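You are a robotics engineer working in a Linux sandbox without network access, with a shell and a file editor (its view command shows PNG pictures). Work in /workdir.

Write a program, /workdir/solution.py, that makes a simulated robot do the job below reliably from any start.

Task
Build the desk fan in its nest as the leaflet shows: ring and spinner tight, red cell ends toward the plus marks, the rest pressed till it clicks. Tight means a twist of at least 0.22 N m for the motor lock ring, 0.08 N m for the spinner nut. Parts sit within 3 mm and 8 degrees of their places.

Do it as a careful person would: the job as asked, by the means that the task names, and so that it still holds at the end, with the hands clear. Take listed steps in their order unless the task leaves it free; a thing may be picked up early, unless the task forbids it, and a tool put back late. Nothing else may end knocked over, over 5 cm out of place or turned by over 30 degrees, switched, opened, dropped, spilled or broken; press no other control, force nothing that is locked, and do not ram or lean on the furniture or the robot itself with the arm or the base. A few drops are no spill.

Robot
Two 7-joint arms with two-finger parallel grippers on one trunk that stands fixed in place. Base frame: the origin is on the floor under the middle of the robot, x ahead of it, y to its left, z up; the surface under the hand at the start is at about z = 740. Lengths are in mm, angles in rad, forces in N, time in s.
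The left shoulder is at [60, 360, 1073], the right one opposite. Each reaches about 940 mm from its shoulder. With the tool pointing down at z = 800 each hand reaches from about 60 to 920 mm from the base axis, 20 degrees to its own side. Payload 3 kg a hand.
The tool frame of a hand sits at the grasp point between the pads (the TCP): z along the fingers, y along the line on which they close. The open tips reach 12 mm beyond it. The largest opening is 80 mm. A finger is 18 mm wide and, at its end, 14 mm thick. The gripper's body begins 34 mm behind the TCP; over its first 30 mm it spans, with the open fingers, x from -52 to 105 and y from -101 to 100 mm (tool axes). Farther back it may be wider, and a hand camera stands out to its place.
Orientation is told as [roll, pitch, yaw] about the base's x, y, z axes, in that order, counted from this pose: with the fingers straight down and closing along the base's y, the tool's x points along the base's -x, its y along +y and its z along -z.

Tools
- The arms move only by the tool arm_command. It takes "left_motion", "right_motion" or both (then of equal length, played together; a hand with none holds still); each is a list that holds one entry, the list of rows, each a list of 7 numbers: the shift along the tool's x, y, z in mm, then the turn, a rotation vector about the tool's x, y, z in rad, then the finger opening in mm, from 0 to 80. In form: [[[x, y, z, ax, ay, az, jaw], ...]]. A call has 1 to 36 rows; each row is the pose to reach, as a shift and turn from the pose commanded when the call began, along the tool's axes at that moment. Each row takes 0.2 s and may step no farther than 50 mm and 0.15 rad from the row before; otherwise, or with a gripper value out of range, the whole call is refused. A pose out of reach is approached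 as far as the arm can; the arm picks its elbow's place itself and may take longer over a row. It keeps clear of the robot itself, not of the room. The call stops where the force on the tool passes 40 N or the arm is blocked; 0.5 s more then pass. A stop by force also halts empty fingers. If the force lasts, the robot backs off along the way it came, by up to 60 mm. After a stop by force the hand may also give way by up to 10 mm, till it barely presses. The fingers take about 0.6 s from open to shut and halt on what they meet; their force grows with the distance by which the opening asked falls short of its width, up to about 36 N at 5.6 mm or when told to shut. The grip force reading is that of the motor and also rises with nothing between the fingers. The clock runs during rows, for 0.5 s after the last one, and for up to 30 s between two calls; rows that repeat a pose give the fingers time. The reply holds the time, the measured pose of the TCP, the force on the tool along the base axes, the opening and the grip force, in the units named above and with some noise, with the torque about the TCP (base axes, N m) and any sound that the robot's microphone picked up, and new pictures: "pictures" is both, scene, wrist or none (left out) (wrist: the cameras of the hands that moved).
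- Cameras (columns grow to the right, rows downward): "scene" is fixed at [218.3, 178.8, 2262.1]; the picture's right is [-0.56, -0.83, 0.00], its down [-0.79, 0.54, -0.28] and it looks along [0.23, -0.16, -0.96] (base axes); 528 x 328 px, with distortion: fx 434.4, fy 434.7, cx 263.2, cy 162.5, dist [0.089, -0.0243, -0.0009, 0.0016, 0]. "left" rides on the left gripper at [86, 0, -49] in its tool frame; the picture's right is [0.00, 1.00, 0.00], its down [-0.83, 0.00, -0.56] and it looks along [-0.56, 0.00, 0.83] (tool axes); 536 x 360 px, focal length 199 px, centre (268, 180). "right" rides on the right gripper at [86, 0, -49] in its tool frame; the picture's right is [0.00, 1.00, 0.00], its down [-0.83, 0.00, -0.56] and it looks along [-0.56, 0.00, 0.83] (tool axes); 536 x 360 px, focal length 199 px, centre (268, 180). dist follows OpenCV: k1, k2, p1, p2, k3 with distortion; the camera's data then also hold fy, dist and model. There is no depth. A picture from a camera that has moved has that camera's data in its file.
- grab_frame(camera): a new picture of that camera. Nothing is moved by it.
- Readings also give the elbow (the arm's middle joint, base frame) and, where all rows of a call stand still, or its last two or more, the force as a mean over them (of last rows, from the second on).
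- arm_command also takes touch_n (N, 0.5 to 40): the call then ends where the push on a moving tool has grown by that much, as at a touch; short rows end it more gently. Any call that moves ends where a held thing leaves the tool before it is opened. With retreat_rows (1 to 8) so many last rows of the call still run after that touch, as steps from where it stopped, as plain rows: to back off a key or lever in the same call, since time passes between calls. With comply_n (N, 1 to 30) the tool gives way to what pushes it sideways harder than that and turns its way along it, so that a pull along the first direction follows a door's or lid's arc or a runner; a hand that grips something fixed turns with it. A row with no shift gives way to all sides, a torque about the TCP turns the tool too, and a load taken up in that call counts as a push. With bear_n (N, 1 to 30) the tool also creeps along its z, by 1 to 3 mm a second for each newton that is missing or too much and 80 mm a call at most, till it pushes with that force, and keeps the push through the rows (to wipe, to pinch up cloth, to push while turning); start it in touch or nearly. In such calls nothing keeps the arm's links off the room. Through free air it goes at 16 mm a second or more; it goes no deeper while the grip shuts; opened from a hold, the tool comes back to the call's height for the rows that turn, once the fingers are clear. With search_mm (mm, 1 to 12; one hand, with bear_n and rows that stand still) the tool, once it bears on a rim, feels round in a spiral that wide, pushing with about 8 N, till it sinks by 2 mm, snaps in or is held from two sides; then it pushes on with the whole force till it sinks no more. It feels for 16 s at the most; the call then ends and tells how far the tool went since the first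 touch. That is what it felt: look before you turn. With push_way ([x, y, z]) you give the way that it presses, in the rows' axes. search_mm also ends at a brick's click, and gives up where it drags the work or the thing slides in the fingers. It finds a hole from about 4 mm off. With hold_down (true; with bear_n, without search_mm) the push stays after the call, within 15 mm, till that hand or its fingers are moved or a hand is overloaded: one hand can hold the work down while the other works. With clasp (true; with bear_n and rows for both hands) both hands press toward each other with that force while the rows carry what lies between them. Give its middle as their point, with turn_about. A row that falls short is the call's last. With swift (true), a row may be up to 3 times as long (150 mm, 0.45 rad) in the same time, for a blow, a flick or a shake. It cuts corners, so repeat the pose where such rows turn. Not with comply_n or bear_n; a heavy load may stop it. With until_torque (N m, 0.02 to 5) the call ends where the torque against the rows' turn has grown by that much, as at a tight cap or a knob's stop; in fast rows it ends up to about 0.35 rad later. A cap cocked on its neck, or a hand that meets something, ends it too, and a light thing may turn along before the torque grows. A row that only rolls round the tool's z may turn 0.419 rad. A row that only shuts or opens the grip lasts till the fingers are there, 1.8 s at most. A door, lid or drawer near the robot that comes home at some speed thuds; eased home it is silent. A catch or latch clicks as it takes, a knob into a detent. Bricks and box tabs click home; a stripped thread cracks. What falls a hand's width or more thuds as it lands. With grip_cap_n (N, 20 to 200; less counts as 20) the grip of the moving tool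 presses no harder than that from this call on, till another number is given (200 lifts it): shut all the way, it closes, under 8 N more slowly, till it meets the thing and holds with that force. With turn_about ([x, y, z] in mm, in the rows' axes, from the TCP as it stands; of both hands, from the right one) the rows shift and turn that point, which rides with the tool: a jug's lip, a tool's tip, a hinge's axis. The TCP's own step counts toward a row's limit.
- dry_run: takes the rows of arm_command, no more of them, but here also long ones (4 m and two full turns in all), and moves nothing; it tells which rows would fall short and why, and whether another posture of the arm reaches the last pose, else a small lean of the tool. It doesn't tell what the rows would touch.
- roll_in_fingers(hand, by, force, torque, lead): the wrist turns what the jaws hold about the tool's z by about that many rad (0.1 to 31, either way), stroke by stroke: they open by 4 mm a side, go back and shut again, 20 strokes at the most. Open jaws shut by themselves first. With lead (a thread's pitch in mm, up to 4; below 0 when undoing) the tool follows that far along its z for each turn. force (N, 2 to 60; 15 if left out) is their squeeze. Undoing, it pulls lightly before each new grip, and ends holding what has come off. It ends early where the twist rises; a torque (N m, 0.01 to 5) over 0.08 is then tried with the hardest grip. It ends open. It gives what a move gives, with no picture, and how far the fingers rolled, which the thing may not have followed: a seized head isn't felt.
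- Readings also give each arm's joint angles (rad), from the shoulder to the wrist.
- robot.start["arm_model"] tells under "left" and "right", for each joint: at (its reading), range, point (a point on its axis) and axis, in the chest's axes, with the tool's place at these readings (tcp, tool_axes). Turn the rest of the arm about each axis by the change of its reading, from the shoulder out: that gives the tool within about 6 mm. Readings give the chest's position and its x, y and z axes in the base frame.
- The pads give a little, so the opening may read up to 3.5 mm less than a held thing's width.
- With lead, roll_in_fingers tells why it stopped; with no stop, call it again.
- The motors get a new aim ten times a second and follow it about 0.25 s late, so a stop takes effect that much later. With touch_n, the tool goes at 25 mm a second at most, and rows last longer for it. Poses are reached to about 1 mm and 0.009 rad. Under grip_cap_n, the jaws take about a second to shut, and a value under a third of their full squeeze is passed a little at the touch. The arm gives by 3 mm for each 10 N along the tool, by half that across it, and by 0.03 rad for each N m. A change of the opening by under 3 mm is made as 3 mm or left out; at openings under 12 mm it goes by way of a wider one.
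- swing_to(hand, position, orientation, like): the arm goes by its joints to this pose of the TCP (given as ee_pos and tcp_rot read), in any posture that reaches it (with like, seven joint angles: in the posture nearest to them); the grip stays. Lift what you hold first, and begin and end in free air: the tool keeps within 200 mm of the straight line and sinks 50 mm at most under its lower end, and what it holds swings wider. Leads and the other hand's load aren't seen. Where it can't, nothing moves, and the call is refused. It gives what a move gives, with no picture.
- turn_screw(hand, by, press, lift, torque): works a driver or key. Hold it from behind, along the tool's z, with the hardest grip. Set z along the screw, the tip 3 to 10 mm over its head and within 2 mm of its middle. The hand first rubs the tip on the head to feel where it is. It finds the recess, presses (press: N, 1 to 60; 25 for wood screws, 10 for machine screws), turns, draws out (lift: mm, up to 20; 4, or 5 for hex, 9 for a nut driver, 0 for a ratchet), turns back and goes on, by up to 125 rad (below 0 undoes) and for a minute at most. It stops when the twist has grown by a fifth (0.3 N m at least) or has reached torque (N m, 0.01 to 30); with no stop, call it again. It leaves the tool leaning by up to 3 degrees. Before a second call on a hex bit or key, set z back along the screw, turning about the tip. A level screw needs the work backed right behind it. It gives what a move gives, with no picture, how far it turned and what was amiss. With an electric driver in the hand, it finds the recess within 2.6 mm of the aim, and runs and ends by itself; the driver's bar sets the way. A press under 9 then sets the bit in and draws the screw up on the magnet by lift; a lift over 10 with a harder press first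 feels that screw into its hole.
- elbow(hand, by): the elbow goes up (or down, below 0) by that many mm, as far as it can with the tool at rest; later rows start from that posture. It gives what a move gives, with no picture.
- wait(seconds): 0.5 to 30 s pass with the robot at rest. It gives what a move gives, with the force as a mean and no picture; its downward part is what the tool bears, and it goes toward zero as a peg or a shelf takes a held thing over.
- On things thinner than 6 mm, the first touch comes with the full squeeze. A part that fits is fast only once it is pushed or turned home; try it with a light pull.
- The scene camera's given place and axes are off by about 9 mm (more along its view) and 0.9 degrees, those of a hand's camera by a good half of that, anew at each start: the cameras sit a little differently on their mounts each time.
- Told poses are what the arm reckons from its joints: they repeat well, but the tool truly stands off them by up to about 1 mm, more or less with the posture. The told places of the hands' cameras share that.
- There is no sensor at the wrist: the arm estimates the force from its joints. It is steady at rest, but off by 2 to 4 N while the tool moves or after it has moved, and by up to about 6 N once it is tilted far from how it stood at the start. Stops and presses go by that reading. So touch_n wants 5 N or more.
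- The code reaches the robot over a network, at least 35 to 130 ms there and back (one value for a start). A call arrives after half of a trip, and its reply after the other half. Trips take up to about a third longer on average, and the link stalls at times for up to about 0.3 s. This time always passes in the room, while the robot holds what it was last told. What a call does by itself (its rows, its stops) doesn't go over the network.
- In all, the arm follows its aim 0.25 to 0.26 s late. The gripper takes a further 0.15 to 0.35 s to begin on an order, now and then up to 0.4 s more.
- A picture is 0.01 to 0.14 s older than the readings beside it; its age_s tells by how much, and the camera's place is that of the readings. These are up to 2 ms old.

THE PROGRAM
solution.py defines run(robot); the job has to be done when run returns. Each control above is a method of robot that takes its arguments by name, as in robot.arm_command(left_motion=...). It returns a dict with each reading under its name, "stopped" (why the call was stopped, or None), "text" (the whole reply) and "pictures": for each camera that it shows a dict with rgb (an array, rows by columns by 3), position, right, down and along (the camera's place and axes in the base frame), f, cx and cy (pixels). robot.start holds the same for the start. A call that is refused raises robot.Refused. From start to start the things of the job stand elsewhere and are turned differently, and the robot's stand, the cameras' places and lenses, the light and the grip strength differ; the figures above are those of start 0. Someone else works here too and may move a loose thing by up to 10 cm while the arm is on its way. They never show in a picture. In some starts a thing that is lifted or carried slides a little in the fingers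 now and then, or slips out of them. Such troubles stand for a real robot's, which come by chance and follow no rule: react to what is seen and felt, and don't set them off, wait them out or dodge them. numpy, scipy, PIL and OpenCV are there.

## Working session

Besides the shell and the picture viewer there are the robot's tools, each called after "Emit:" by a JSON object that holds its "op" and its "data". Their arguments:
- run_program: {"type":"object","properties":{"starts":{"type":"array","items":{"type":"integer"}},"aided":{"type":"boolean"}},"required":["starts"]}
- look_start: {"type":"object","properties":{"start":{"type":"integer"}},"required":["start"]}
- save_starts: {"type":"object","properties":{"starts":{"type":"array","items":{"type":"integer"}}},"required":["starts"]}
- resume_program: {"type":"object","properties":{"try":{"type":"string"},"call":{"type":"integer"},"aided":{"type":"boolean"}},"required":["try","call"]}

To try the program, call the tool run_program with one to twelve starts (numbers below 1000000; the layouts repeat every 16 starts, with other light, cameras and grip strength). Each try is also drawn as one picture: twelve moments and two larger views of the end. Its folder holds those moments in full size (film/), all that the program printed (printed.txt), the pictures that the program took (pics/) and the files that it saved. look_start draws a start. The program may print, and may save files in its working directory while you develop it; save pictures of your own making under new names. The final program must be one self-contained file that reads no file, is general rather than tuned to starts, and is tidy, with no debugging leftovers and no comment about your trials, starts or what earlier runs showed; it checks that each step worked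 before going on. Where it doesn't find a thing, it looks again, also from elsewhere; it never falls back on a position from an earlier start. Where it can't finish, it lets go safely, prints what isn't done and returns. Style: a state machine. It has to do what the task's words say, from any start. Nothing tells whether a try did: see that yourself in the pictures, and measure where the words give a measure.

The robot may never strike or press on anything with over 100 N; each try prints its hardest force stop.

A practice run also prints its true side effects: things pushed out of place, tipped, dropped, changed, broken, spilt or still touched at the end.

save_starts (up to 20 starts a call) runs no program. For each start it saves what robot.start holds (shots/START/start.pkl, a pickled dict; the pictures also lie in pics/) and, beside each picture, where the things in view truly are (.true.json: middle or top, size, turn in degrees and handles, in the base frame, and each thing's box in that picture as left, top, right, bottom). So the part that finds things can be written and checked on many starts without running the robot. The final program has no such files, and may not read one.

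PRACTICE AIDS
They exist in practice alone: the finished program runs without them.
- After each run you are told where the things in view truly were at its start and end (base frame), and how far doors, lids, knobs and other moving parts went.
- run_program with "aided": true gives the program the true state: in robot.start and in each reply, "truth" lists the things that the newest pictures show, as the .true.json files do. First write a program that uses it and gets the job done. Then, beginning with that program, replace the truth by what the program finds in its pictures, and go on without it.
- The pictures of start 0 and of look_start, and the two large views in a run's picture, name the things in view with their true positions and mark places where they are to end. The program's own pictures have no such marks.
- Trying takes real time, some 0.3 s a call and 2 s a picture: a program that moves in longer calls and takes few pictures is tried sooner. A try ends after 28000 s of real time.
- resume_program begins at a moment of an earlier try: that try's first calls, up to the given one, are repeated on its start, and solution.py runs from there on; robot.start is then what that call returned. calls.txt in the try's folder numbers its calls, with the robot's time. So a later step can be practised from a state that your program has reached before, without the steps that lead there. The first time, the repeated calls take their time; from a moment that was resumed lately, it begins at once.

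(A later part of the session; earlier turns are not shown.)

View /workdir/tmp/a.png

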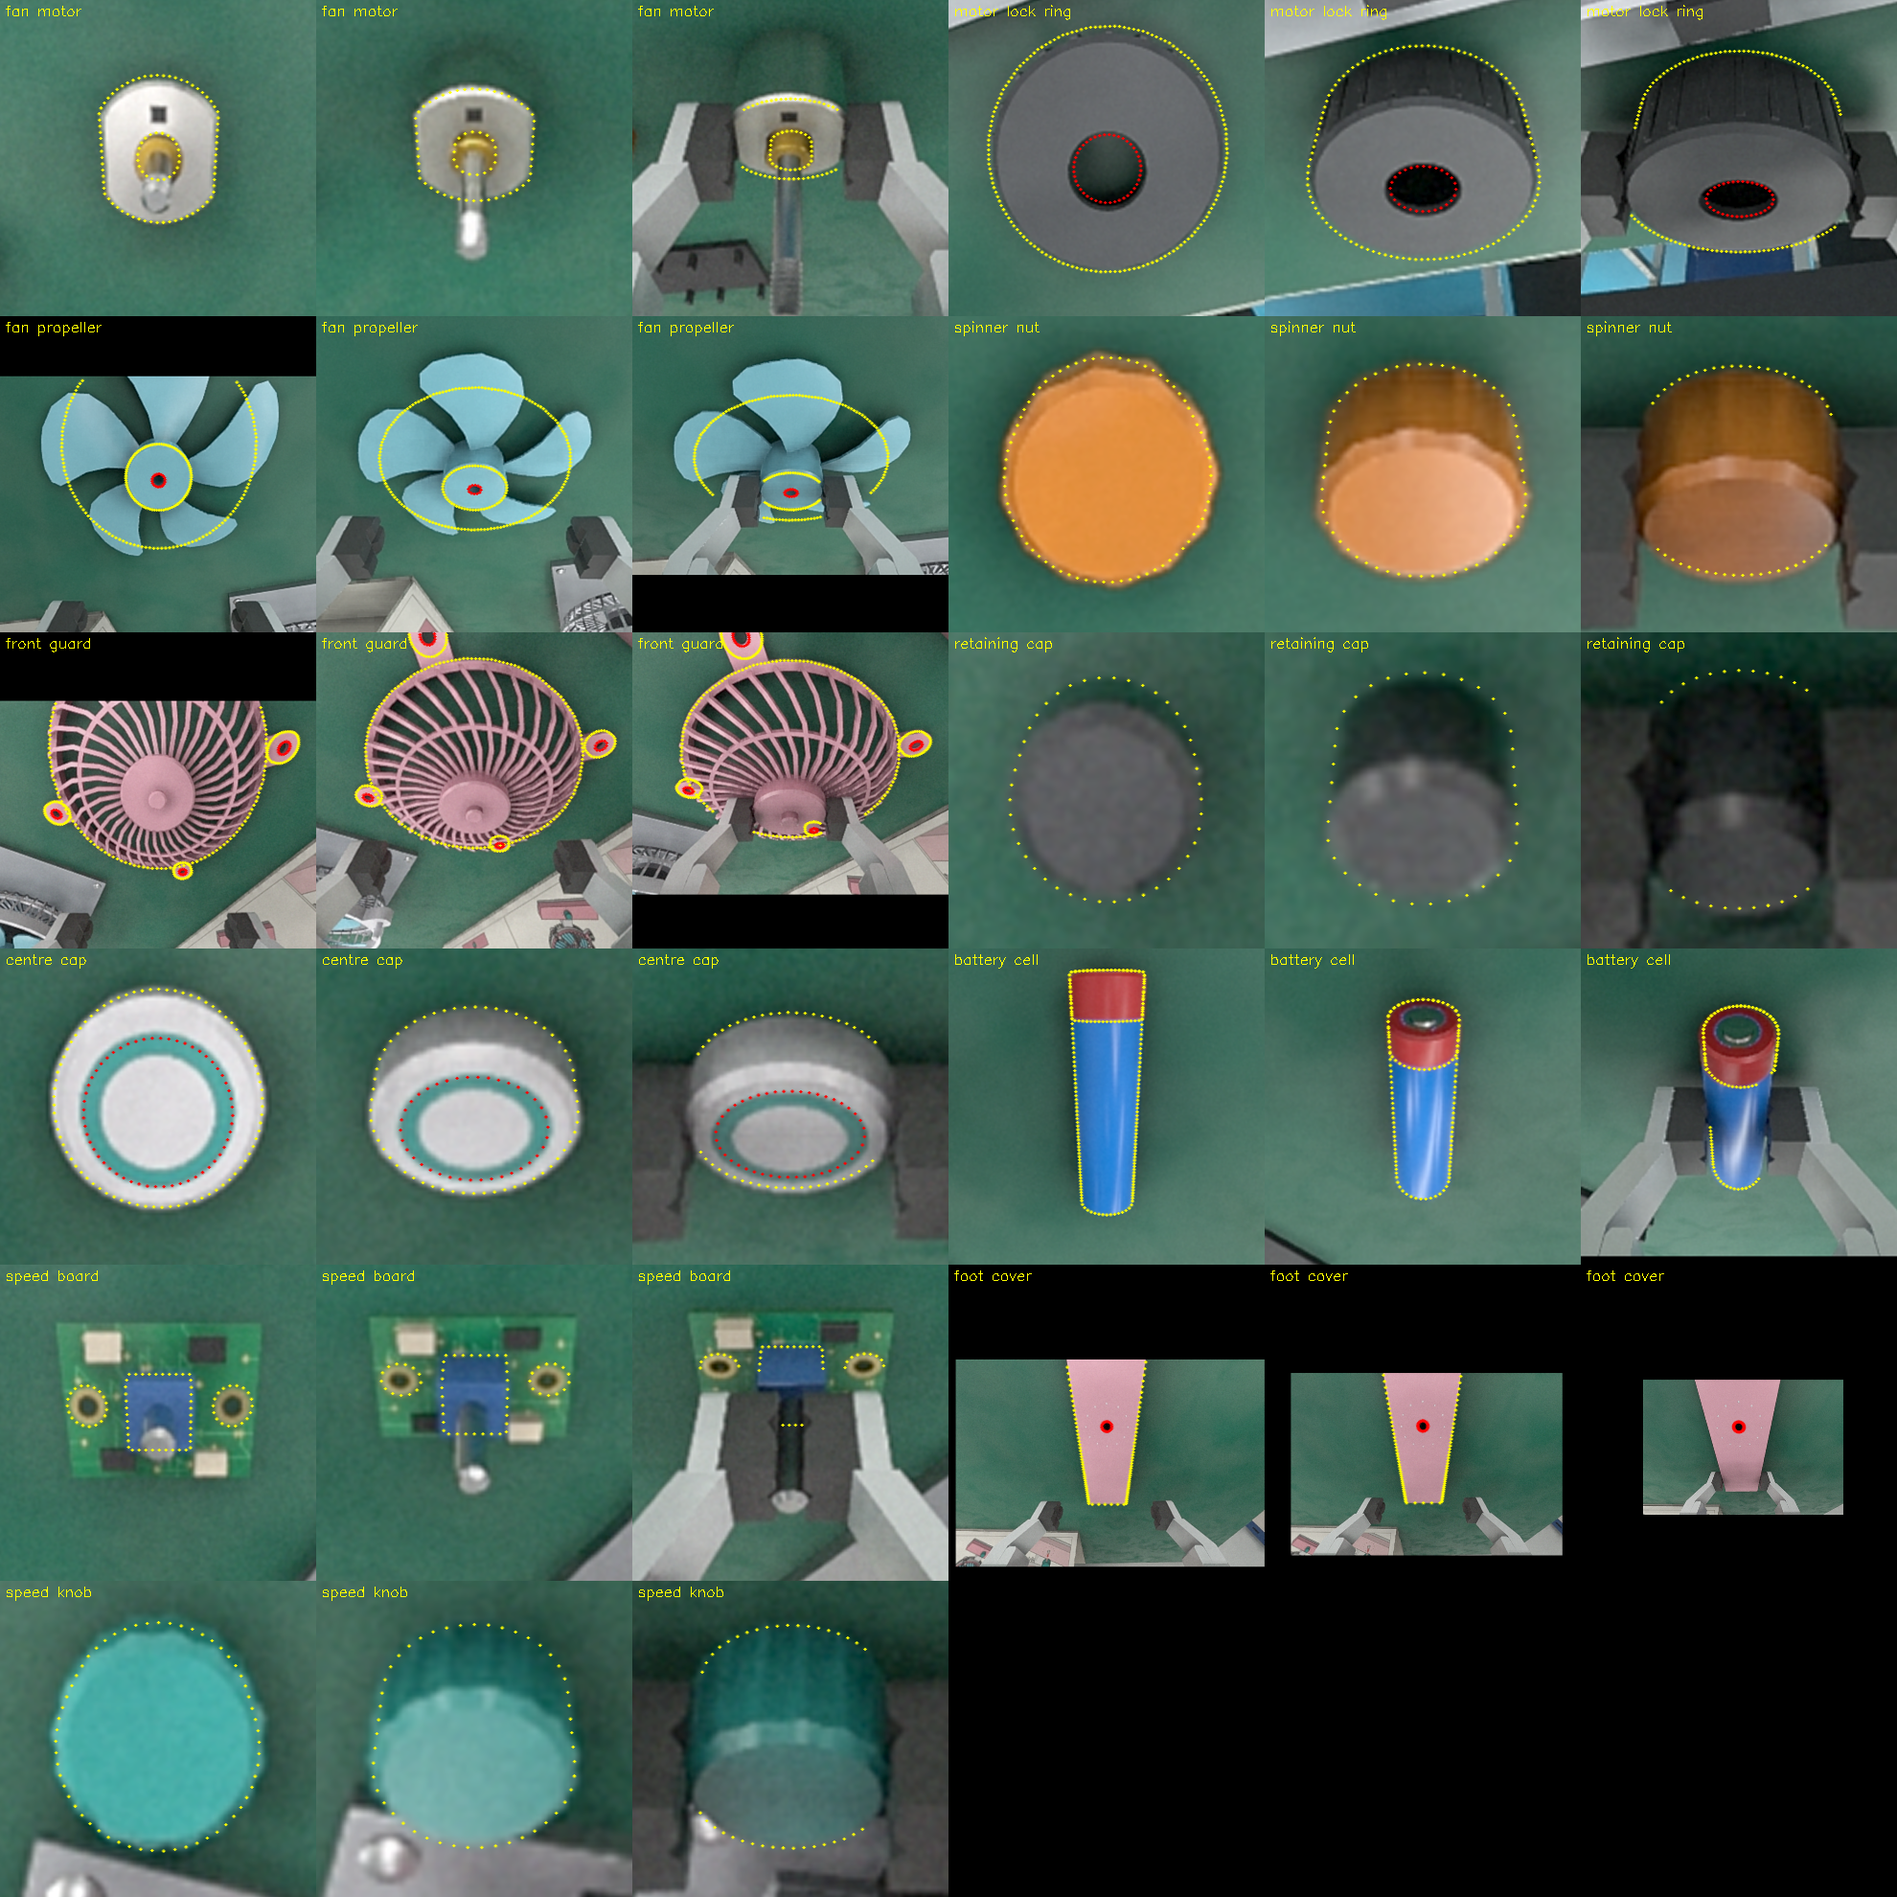

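```bash
cd /workdir && ls -la . src dev tmp | head -120 && wc -l src/*.py
```

```text
.:
total 84
drwxr-xr-x  9 agent agent  4096 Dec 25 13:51 .
drwxr-xr-x 22 root  root   4096 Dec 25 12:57 ..
drwxr-xr-x  2 agent agent  4096 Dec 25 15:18 dev
drwxr-xr-x  2 agent agent  4096 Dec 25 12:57 pics
drwxr-xr-x 32 agent agent  4096 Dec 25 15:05 runs
drwxr-xr-x 18 agent agent  4096 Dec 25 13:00 shots
-rw-r--r--  1 agent agent 46449 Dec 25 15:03 solution.py
drwxr-xr-x  2 agent agent  4096 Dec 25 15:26 src
drwxr-xr-x  3 agent agent  4096 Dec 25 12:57 start0
drwxr-xr-x  2 agent agent  4096 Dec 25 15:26 tmp

dev:
total 52
drwxr-xr-x 2 agent agent 4096 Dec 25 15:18 .
drwxr-xr-x 9 agent agent 4096 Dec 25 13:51 ..
-rw-r--r-- 1 agent agent 2785 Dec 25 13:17 base0.py
-rw-r--r-- 1 agent agent  213 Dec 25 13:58 build_aided.sh
-rw-r--r-- 1 agent agent 2854 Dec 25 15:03 collect.py
-rw-r--r-- 1 agent agent 2147 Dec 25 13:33 mech.py
-rw-r--r-- 1 agent agent  548 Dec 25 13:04 mont.py
-rw-r--r-- 1 agent agent 2542 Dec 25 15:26 off.py
-rw-r--r-- 1 agent agent 4308 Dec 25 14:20 stub.py
-rw-r--r-- 1 agent agent 1966 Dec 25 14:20 trace.py
-rw-r--r-- 1 agent agent 1888 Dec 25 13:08 vis0.py
-rw-r--r-- 1 agent agent  792 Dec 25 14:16 vl.py

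src:
total 80
drwxr-xr-x 2 agent agent  4096 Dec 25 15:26 .
drwxr-xr-x 9 agent agent  4096 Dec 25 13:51 ..
-rw-r--r-- 1 agent agent  2526 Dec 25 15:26 p1_head.py
-rw-r--r-- 1 agent agent  7022 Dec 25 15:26 p1k_kit.py
-rw-r--r-- 1 agent agent  1382 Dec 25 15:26 p1s_steps.py
-rw-r--r-- 1 agent agent  7230 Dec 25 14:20 p2_arm.py
-rw-r--r-- 1 agent agent   711 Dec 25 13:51 p3_map.py
-rw-r--r-- 1 agent agent 10975 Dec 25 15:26 p4_plan.py
-rw-r--r-- 1 agent agent 12096 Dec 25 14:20 p5_job.py
-rw-r--r-- 1 agent agent  8989 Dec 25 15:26 p6_view.py
-rw-r--r-- 1 agent agent  7028 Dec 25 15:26 p7_find.py

tmp:
total 25528
drwxr-xr-x 2 agent agent    4096 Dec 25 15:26 .
drwxr-xr-x 9 agent agent    4096 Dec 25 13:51 ..
-rw-r--r-- 1 agent agent 3997102 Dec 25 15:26 a.png
-rw-r--r-- 1 agent agent   11753 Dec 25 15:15 b.png
-rw-r--r-- 1 agent agent    1296 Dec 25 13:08 cal.py
-rw-r--r-- 1 agent agent     176 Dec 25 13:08 cal9L.npy
-rw-r--r-- 1 agent agent 2909471 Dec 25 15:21 col.pkl
-rw-r--r-- 1 agent agent     852 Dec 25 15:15 hand.py
-rw-r--r-- 1 agent agent     689 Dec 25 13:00 lay.py
-rw-r--r-- 1 agent agent 1898735 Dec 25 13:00 left.png
-rw-r--r-- 1 agent agent 4842707 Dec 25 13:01 m_left.png
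-rw-r--r-- 1 agent agent 4624332 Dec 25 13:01 m_right.png
-rw-r--r-- 1 agent agent 4583907 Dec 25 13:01 m_scene.png
-rw-r--r-- 1 agent agent     674 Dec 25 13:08 o.py
-rw-r--r-- 1 agent agent    1027 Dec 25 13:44 o2.py
-rw-r--r-- 1 agent agent     339 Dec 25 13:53 o3.py
-rw-r--r-- 1 agent agent    1037 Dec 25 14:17 o4.py
-rw-r--r-- 1 agent agent     843 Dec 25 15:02 p5.py
-rw-r--r-- 1 agent agent    1896 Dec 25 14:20 plantest.py
-rw-r--r-- 1 agent agent 1571663 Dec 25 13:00 right.png
-rw-r--r-- 1 agent agent 1608873 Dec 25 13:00 scene.png
-rw-r--r-- 1 agent agent    1190 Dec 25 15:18 t_cal.py
-rw-r--r-- 1 agent agent    1897 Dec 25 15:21 t_col.py
-rw-r--r-- 1 agent agent    1542 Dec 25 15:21 t_col2.py
-rw-r--r-- 1 agent agent    1084 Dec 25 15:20 t_delta.py
-rw-r--r-- 1 agent agent     711 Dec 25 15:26 t_fit.py
-rw-r--r-- 1 agent agent     922 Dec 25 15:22 t_lab.py
-rw-r--r-- 1 agent agent     559 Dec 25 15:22 t_white.py
   89 src/p1_head.py
  138 src/p1k_kit.py
   32 src/p1s_steps.py
  170 src/p2_arm.py
   20 src/p3_map.py
  236 src/p4_plan.py
  301 src/p5_job.py
  186 src/p6_view.py
  129 src/p7_find.py
 1301 total
```

```bash
cd /workdir && cat src/p1_head.py src/p1k_kit.py src/p1s_steps.py
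```

```text
"""Builds the desk fan in its nest, step by step as the leaflet shows.

Lengths are in mm, angles in rad.  Heights named `tall`, `tip`, `seat` and the like count from
the table top; poses are in the robot's base frame.
"""
from dataclasses import dataclass, replace
from enum import Enum, auto
from functools import cached_property
from itertools import permutations, product

import cv2
import numpy as np
from scipy import ndimage
from scipy.optimize import least_squares
from scipy.spatial.transform import Rotation

PI = np.pi
UP = np.array([0.0, 0.0, 1.0])
TABLE = 740.0


class Setback(Exception):
    """A step did not go as meant; the job looks afresh and tries again."""


def spin(angle):
    """Rotation about the vertical."""
    c, s = np.cos(angle), np.sin(angle)
    return np.array([[c, -s, 0.0], [s, c, 0.0], [0.0, 0.0, 1.0]])


def heading(angle):
    return np.array([np.cos(angle), np.sin(angle), 0.0])


def wrap(angle, period=2 * PI):
    return (angle + period / 2) % period - period / 2


def at_height(point, z):
    return np.array([point[0], point[1], z], float)


def apart(a, b):
    """Distance on the table."""
    return float(np.hypot(a[0] - b[0], a[1] - b[1]))


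def lattice(xs, ys, zs):
    return np.array(list(product(np.atleast_1d(xs), np.atleast_1d(ys), np.atleast_1d(zs))), float)


def lathe(*profile, x=0.0, y=0.0):
    """Circles round an upright axis, each given by its radius and height."""
    turns = np.arange(32) * PI / 16
    return np.array([(x + r * np.cos(turn), y + r * np.sin(turn), z) for r, z in profile for turn in turns])


@dataclass(frozen=True)
class Pose:
    """Place and axes of a thing; a part's origin is the middle of its underside."""
    pos: np.ndarray
    rot: np.ndarray

    @property
    def yaw(self):
        return float(np.arctan2(self.rot[1, 0], self.rot[0, 0]))

    def point(self, local):
        return np.asarray(local, float) @ self.rot.T + self.pos

    def local(self, point):
        return (np.asarray(point, float) - self.pos) @ self.rot

    def then(self, other):
        return Pose(self.point(other.pos), self.rot @ other.rot)

    def inverse(self):
        return Pose(-self.pos @ self.rot, self.rot.T)

    def raised(self, by):
        return Pose(self.pos + by * UP, self.rot)

    def turned(self, rotation, about):
        """The pose after a turn, given as a rotation vector, about a point."""
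        rot = Rotation.from_rotvec(rotation).as_matrix()
        return Pose(about + rot @ (self.pos - about), rot @ self.rot)


# ---------------------------------------------------------------------------------------------
# The kit
# ---------------------------------------------------------------------------------------------

class Colour(Enum):
    """Ranges of log(red / green), of log(blue / green), and of brightness over the table's."""
    GREEN = (-1.8, -0.27), (-0.6, -0.115), (0, 2.2)
    TEAL = (-1.8, -0.3), (-0.115, -0.005), (0, 9)
    SKY = (-0.8, -0.25), (-0.005, 0.2), (0.5, 9)
    BLUE = (-2.5, -0.15), (0.2, 2), (0, 9)
    PINK = (0.17, 0.68), (-0.08, 0.22), (0, 9)
    RED = (0.68, 3), (-0.2, 0.7), (0, 9)
    ORANGE = (0.3, 1.5), (-3, -0.2), (0, 9)
    GOLD = (-0.22, 0.3), (-3, -0.2), (0, 9)
    DARK = (-0.27, 0.17), (-0.2, 0.25), (0, 1.45)
    PALE = (-0.25, 0.17), (-0.2, 0.2), (1.45, 9)


GREEN, TEAL, SKY, BLUE, PINK, RED, ORANGE, GOLD, DARK, PALE = Colour


@dataclass(frozen=True, eq=False)
class Patch:
    """A convex piece of a part that stands out in pictures."""
    corners: np.ndarray
    colours: tuple = ()     # none for a hole, which is darker than what is round it
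    facing: tuple = None    # the side from which a flat piece is seen
    filled: bool = True     # whether it has these colours throughout
    edged: bool = True      # whether they end at its outline


def hole(radius, z, facing=UP, x=0.0, y=0.0):
    return Patch(lathe((radius, z), x=x, y=y), facing=facing, filled=False)


@dataclass(frozen=True)
class Grip:
    """A way to take a part."""
    width: float            # between the pads
    tip: float              # height of the fingertips over the part's underside
    flats: float = None     # tool yaw, from the part's own, that closes on its sides; None is any
    along: tuple = (0.0,)   # how far from its middle the TCP may be, across the closing line
    fits: bool = True       # whether the part can be fitted from this grip, or only moved
    cost: float = 0.0


@dataclass(frozen=True, eq=False)
class Kind:
    """A kind of part as it rests on the table."""
    name: str
    half: tuple             # half length and half width of its footprint
    tall: float
    symmetry: float         # it is the same after this turn; 0 if it is round
    grips: tuple
    looks: tuple            # its patches; it is sought by the first
    fallen: int = 0         # quarter turns that it lies from upright


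def round_grips(width, tip):
    """The usual grip on a round part, and those for one that stands close to something."""
    return (Grip(width, tip), Grip(width, tip, along=(-4.0, 4.0), cost=1.0),
            Grip(width, tip + 4.5, along=(0.0, -4.0, 4.0), fits=False, cost=1.5))


def threaded_grips(width, tip, higher):
    return Grip(width, tip), Grip(width, higher, along=(0.0, -4.0, 4.0), fits=False, cost=1.0)


def lying(profile):
    """A turned shape with its axis along x, resting on its side."""
    return lathe(*profile)[:, [2, 1, 0]] + max(r for r, _ in profile) * UP


FOOT = -124.0               # the middle of the fan's foot, in x from its hub
CORNERS = tuple(product((61.5, -61.5), repeat=2))
MOTOR_CAN = np.clip(lathe((17, 0), (17, 25)), (-14, -17, 0), (14, 17, 25))
MOTOR_BUSH = Patch(lathe((5, 25), (5, 29)), (GOLD,), filled=False)

MOTOR = Kind("fan motor", (14, 17), 58, PI,
             (Grip(28, 17, PI / 2), Grip(34, 17, 0.0, fits=False), Grip(6, 40, fits=False, cost=1.0)),
             (Patch(MOTOR_CAN[32:], (PALE, GOLD, DARK), UP), MOTOR_BUSH))
RING = Kind("motor lock ring", (26.5, 26.5), 20, 0, threaded_grips(52.5, 6, 12),
            (Patch(lathe((26.3, 0), (26.3, 20)), (DARK,)), hole(7.5, 20), hole(22.5, 0, -UP)))
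PROPELLER = Kind("fan propeller", (61, 61), 21, 0, (Grip(32, 15.5),),
                 (Patch(lathe((50, 11)), (SKY,), edged=False, filled=False),
                  Patch(lathe((16, 21)), (SKY,), edged=False), hole(3.2, 21)))
NUT = Kind("spinner nut", (13, 13), 14, 0, threaded_grips(26, 4, 8),
           (Patch(lathe((12.8, 0), (12.8, 12), (11.5, 14)), (ORANGE, GOLD)), hole(3.3, 0, -UP)))
GUARD = Kind("front guard", (74, 74), 46, PI / 2, (Grip(42, 32),),
             (Patch(lathe((74, 0), (74, 8), (70, 16), (65, 20), (47, 29), (21, 40)), (PINK,), filled=False),
              *(Patch(lathe((9, 0), (9, 4), x=x, y=y), (PINK,), filled=False) for x, y in CORNERS),
              *(hole(3.7, 4, x=x, y=y) for x, y in CORNERS)))
CAP = Kind("retaining cap", (8, 8), 13, 0, round_grips(16, 3),
           (Patch(lathe((8, 0), (8, 12), (7.2, 13)), (DARK, PALE)), hole(3.5, 0, -UP)))
CENTRE_CAP = Kind("centre cap", (15, 15), 9.5, 0, round_grips(30, 2.5)[:2],
                  (Patch(lathe((15, 0), (15, 7), (13.5, 9.5)), (PALE, DARK), filled=False),
                   hole(10.5, 9.5), hole(4.5, 0, -UP)))
CELL = Kind("battery cell", (32.5, 9), 18, 2 * PI,
            (Grip(18, 6, 0.0), Grip(18, 6, 0.0, (0.0, -12.0, 12.0, -22.0, 22.0), False),
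             Grip(65, 5, PI / 2, fits=False, cost=1.0)),
            (Patch(lying(((9, -32.5), (9, 31.5))), (BLUE, SKY, PINK, RED)),
             Patch(lying(((9, 22), (9, 31.5))), (PINK, RED), filled=False)))
BOARD = Kind("speed board", (21, 16), 32, PI, (Grip(6, 15), Grip(6, 21, fits=False, cost=1.0)),
             (Patch(lattice((-6.5, 6.5), (-6.5, 6.5), (2, 12)), (BLUE, SKY), filled=False),
              *(Patch(lathe((4.3, 2), x=x), (GOLD,), UP, filled=False) for x in (-16, 16))))
COVER = Kind("foot cover", (100, 24), 20, PI,
             (Grip(48, 13, 0.0, (-68.0, 68.0)), Grip(48, 10, 0.0, (0.0, -30.0, 30.0, -62.0, 62.0), False)),
             (Patch(lattice((-100, 100), (-24, 24), (0, 20)), (PINK,)), hole(4, 20)))
KNOB = Kind("speed knob", (12, 12), 15, 0, round_grips(24, 4),
            (Patch(lathe((11.8, 0), (11.8, 13.5), (10.8, 15)), (TEAL,)), hole(3.2, 0, -UP)))


def toppled(kind, quarters, roll=0.0, looks=None):
    """A part as it rests after quarter turns that first bring its top toward x."""
    looks = looks or kind.looks
    rot = Rotation.from_rotvec([0, quarters * PI / 2, 0]).as_matrix() @ spin(roll)
    body = looks[0].corners @ rot.T
    low, high = body.min(axis=0), body.max(axis=0)
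    pose = Pose(-at_height((low + high) / 2, low[2]), rot)
    looks = tuple(replace(patch, corners=pose.point(patch.corners),
                          facing=None if patch.facing is None else rot @ patch.facing) for patch in looks)
    half, tall = (high - low)[:2] / 2, high[2] - low[2]
    grip = Grip(2 * half[1], max(2.0, tall / 2 - 7), 0.0 if quarters == 1 else None, fits=False)
    return Kind(kind.name, tuple(half), tall, 2 * PI if quarters == 1 else 0, (grip,), looks, quarters)


MOTOR_SIDE = (Patch(MOTOR_CAN, (PALE, DARK)), MOTOR_BUSH, Patch(lathe((3, 29), (3, 58)), (PALE, DARK), filled=False))
KINDS = (MOTOR, RING, PROPELLER, NUT, GUARD, CAP, CENTRE_CAP, CELL, BOARD, COVER, KNOB,
         *(toppled(MOTOR, 1, roll, MOTOR_SIDE) for roll in (0, PI / 2)),
         *(toppled(kind, quarters) for kind in (RING, NUT, CAP, CENTRE_CAP, KNOB) for quarters in (1, 2)))


@dataclass(eq=False)
class Part:
    kind: Kind
    pose: Pose


# ---------------------------------------------------------------------------------------------
# The leaflet's steps
# ---------------------------------------------------------------------------------------------

@dataclass(frozen=True, eq=False)
class Step:
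    """One part and its place in the body's frame: origin under the hub, foot toward -x."""
    kind: Kind
    place: tuple
    meet: float             # height of the part's underside where it meets the rim of its place
    seat: float             # ... and where it is home
    turn: float = 0.0
    click: bool = False     # whether it is held by a catch
    thread: tuple = None    # pitch, tightening torque in N m, squeeze in N
    lean: float = 0.0       # the hand turns it so far about its own length, to keep off the guard


STEPS = (
    Step(MOTOR, (0, 0), 23, 9, PI / 2),
    Step(RING, (0, 0), 23, 16, thread=(2, 0.3, 30)),
    Step(PROPELLER, (0, 0), 67, 38),
    Step(NUT, (0, 0), 65, 59, thread=(1, 0.12, 20)),
    Step(GUARD, (0, 0), 59, 46),
    *(Step(CAP, corner, 59, 50.2, click=True) for corner in CORNERS),
    Step(CENTRE_CAP, (0, 0), 92, 87, click=True),
    *(Step(CELL, (FOOT, y), 24, 10, -PI / 2, click=True, lean=0.14) for y in (-59, 59)),
    Step(BOARD, (FOOT, 0), 22, 15, PI / 2),
    Step(COVER, (FOOT, 0), 29, 16, PI / 2, click=True),
    Step(KNOB, (FOOT, 0), 47, 37, click=True),
)
```

```bash
cd /workdir && cat src/p2_arm.py src/p3_map.py
```

```text
# ---------------------------------------------------------------------------------------------
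# The arms
# ---------------------------------------------------------------------------------------------

TOOL_DOWN = np.diag([-1.0, 1.0, -1.0])
TIP = 12.0                  # the fingertips reach so far beyond the TCP
TRAVEL = TABLE + 150        # an empty hand passes over everything on the table at this height


def tool_at(pos, yaw, pitch=0.0):
    """A tool pose; a positive pitch raises the camera's side of the hand."""
    c, s = np.cos(pitch), np.sin(pitch)
    return Pose(np.asarray(pos, float), spin(yaw) @ np.array([[c, 0, s], [0, 1, 0], [-s, 0, c]]) @ TOOL_DOWN)


def tool_yaw(tool):
    return float(np.arctan2(-tool.rot[0, 1], tool.rot[1, 1]))


def tool_pitch(tool):
    return float(np.arctan2(tool.rot[2, 0], -tool.rot[2, 2]))


class Link:
    """The robot and its latest reply."""

    def __init__(self, robot):
        self.robot = robot
        self.reply = robot.start
        self.clicks = 0

    def call(self, control, **arguments):
        try:
            self.reply = getattr(self.robot, control)(**arguments)
        except self.robot.Refused as refusal:
            raise Setback(f"{control} was refused: {refusal}") from None
        heard = str(self.reply.get("heard", ""))
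        self.clicks += "snap" in heard or "click" in heard
        return self.reply["stopped"] or ""


class Arm:
    def __init__(self, link, side):
        self.link, self.side = link, side
        self.sign = 1 if side == "left" else -1
        self.shoulder = np.add(link.reply["chest position"], link.reply["arm_model"][side]["point"][0])
        self.aim = self.pose    # the pose that was last commanded, as far as it is known
        self.jaw = 80.0
        self.parked = False

    def reading(self, name):
        return np.array(self.link.reply[f"{self.side}_{name}"], float)

    @property
    def pose(self):
        return Pose(self.pos, Rotation.from_euler("xyz", self.reading("tcp_rot")).as_matrix() @ TOOL_DOWN)

    @property
    def pos(self):
        return self.reading("ee_pos")

    @property
    def opening(self):
        return float(self.reading("grip_width"))

    def azimuth(self, pos):
        return np.arctan2(pos[1] - self.shoulder[1], pos[0] - self.shoulder[0])

    def wrist_turn(self, tool):
        """How far the last joint stands from the middle of its range."""
        return wrap(tool_yaw(tool) - self.azimuth(tool.pos) + self.sign * PI / 4)

    def strain(self, tool):
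        """0 for an easy pose, more toward the arm's limits, infinite beyond them."""
        axis = tool.rot[:, 2]
        to_shoulder = self.shoulder - (tool.pos - 207 * axis)
        along = to_shoulder @ axis
        stretch = np.hypot(along, np.linalg.norm(to_shoulder - along * axis) - 88)
        turn = abs(self.wrist_turn(tool))
        if not 250 < stretch < 708 or turn > 2.6:
            return np.inf
        return max(0, stretch - 680) / 15 + max(0, 290 - stretch) / 20 + 2 * max(0, turn - 2.0)

    def path(self, goal, stride):
        """Poses from the aim to the goal, eased in and out, turning the way that the wrist allows."""
        start = self.aim
        turn = self.wrist_turn(goal) - self.wrist_turn(start) + self.azimuth(goal.pos) - self.azimuth(start.pos)
        lean = Rotation.from_matrix(start.rot.T @ spin(-turn) @ goal.rot).as_rotvec()
        need = max(np.linalg.norm(goal.pos - start.pos) / stride, (abs(turn) + np.linalg.norm(lean)) / 0.14)
        count = max(1, int(np.ceil(need)))
        pace = np.ones(count) if count < 3 else np.r_[0.35, 0.7, np.ones(count - 2), 0.7, 0.35]
        return [Pose(start.pos + (goal.pos - start.pos) * share,
                     spin(turn * share) @ start.rot @ Rotation.from_rotvec(lean * share).as_matrix())
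                for share in np.cumsum(pace) / pace.sum()]

    def call(self, control, **arguments):
        self.parked = False
        stopped = self.link.call(control, **arguments)
        if stopped or control != "arm_command":
            self.aim = self.pose
        if "left the tool" in stopped:
            raise Setback("the part slipped out of the fingers")
        return stopped

    def play(self, poses, look=False, **options):
        steps = [self.aim.inverse().then(pose) for pose in poses]
        rows = [[*map(float, np.r_[step.pos, Rotation.from_matrix(step.rot).as_rotvec()]), float(self.jaw)]
                for step in steps]
        if look:
            options["pictures"] = "wrist"
        stopped = self.call("arm_command", **{f"{self.side}_motion": [rows]}, **options)
        if not stopped:
            # Friction leaves the arm a little off its aim, so a small gap is only partly believed.
            aim, pose = poses[-1], self.pose
            gap, twist = pose.pos - aim.pos, Rotation.from_matrix(aim.rot.T @ pose.rot).as_rotvec()
            trust = 1.0 if np.linalg.norm(gap) > 2 or np.linalg.norm(twist) > 0.02 else self.TRUST
            self.aim = Pose(aim.pos + trust * gap, aim.rot @ Rotation.from_rotvec(trust * twist).as_matrix())
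        return stopped

    TRUST = 0.3

    def move(self, goal, jaw=None, stride=45.0, look=False, touch=None):
        """Moves in a straight line; with `touch`, tells whether it ended at one."""
        if jaw is not None:
            self.jaw = min(jaw, 80.0)
        options = {"touch_n": touch} if touch else {}
        for _ in range(6):
            poses = self.path(goal, stride)
            count = min(len(poses), 20 if abs(self.wrist_turn(goal) - self.wrist_turn(self.aim)) > 1.6 else 35)
            last = count == len(poses)
            stopped = self.play(poses[:count] + poses[-1:] * (look and last), look and last, **options)
            if stopped and not touch:
                raise Setback(f"the {self.side} hand was stopped: {stopped}")
            if stopped or last:
                return bool(stopped)
        raise Setback(f"the {self.side} hand does not get where it should")

    def lift(self, by, stride=25.0):
        self.move(self.aim.raised(by), stride=stride)

    def rise(self, z, stride=45.0):
        if self.aim.pos[2] < z - 1:
            self.lift(z - self.aim.pos[2], stride)

    def travel(self, goal, jaw=None, look=False):
        """Takes the empty hand to a pose by way of free air."""
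        if apart(goal.pos, self.pos) > 90 or np.trace(self.aim.rot.T @ goal.rot) < 2.9:
            self.rise(TRAVEL)
            if goal.pos[2] < TRAVEL - 5:
                self.move(goal.raised(TRAVEL - goal.pos[2]), jaw)
        self.move(goal, jaw, look=look)

    def grip(self, jaw, look=False):
        self.jaw = min(jaw, 80.0)
        self.play([self.aim] * 3, look)

    def bear(self, force, rows=6, **options):
        """Pushes straight down with this force."""
        way = [float(v) for v in -UP @ self.aim.rot]
        stopped = self.play([self.aim] * rows, bear_n=force, push_way=way, **options)
        self.aim = self.aim.raised(self.pos[2] - self.aim.pos[2])
        return stopped

    def park(self):
        if not self.parked:
            self.rise(TRAVEL + 40)
            self.move(tool_at([400, 560 * self.sign, TABLE + 310], 0.0), jaw=80)
            self.parked = True


# ---------------------------------------------------------------------------------------------
# The map's grid
# ---------------------------------------------------------------------------------------------

CELL_SIZE = 2.5
MAP_CORNER = np.array([150.0, -800.0])
MAP_SHAPE = (400, 680)
WALL = 300.0                # the height given to large things that are no part of the kit


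def cells(points):
    index = np.rint((np.asarray(points)[..., :2] - MAP_CORNER) / CELL_SIZE).astype(int)
    return np.clip(index, 0, np.array(MAP_SHAPE) - 1)


def cell_point(index, z=TABLE):
    flat = np.asarray(index) * CELL_SIZE + MAP_CORNER
    return np.concatenate([flat, np.full(flat.shape[:-1] + (1,), z)], axis=-1)
```

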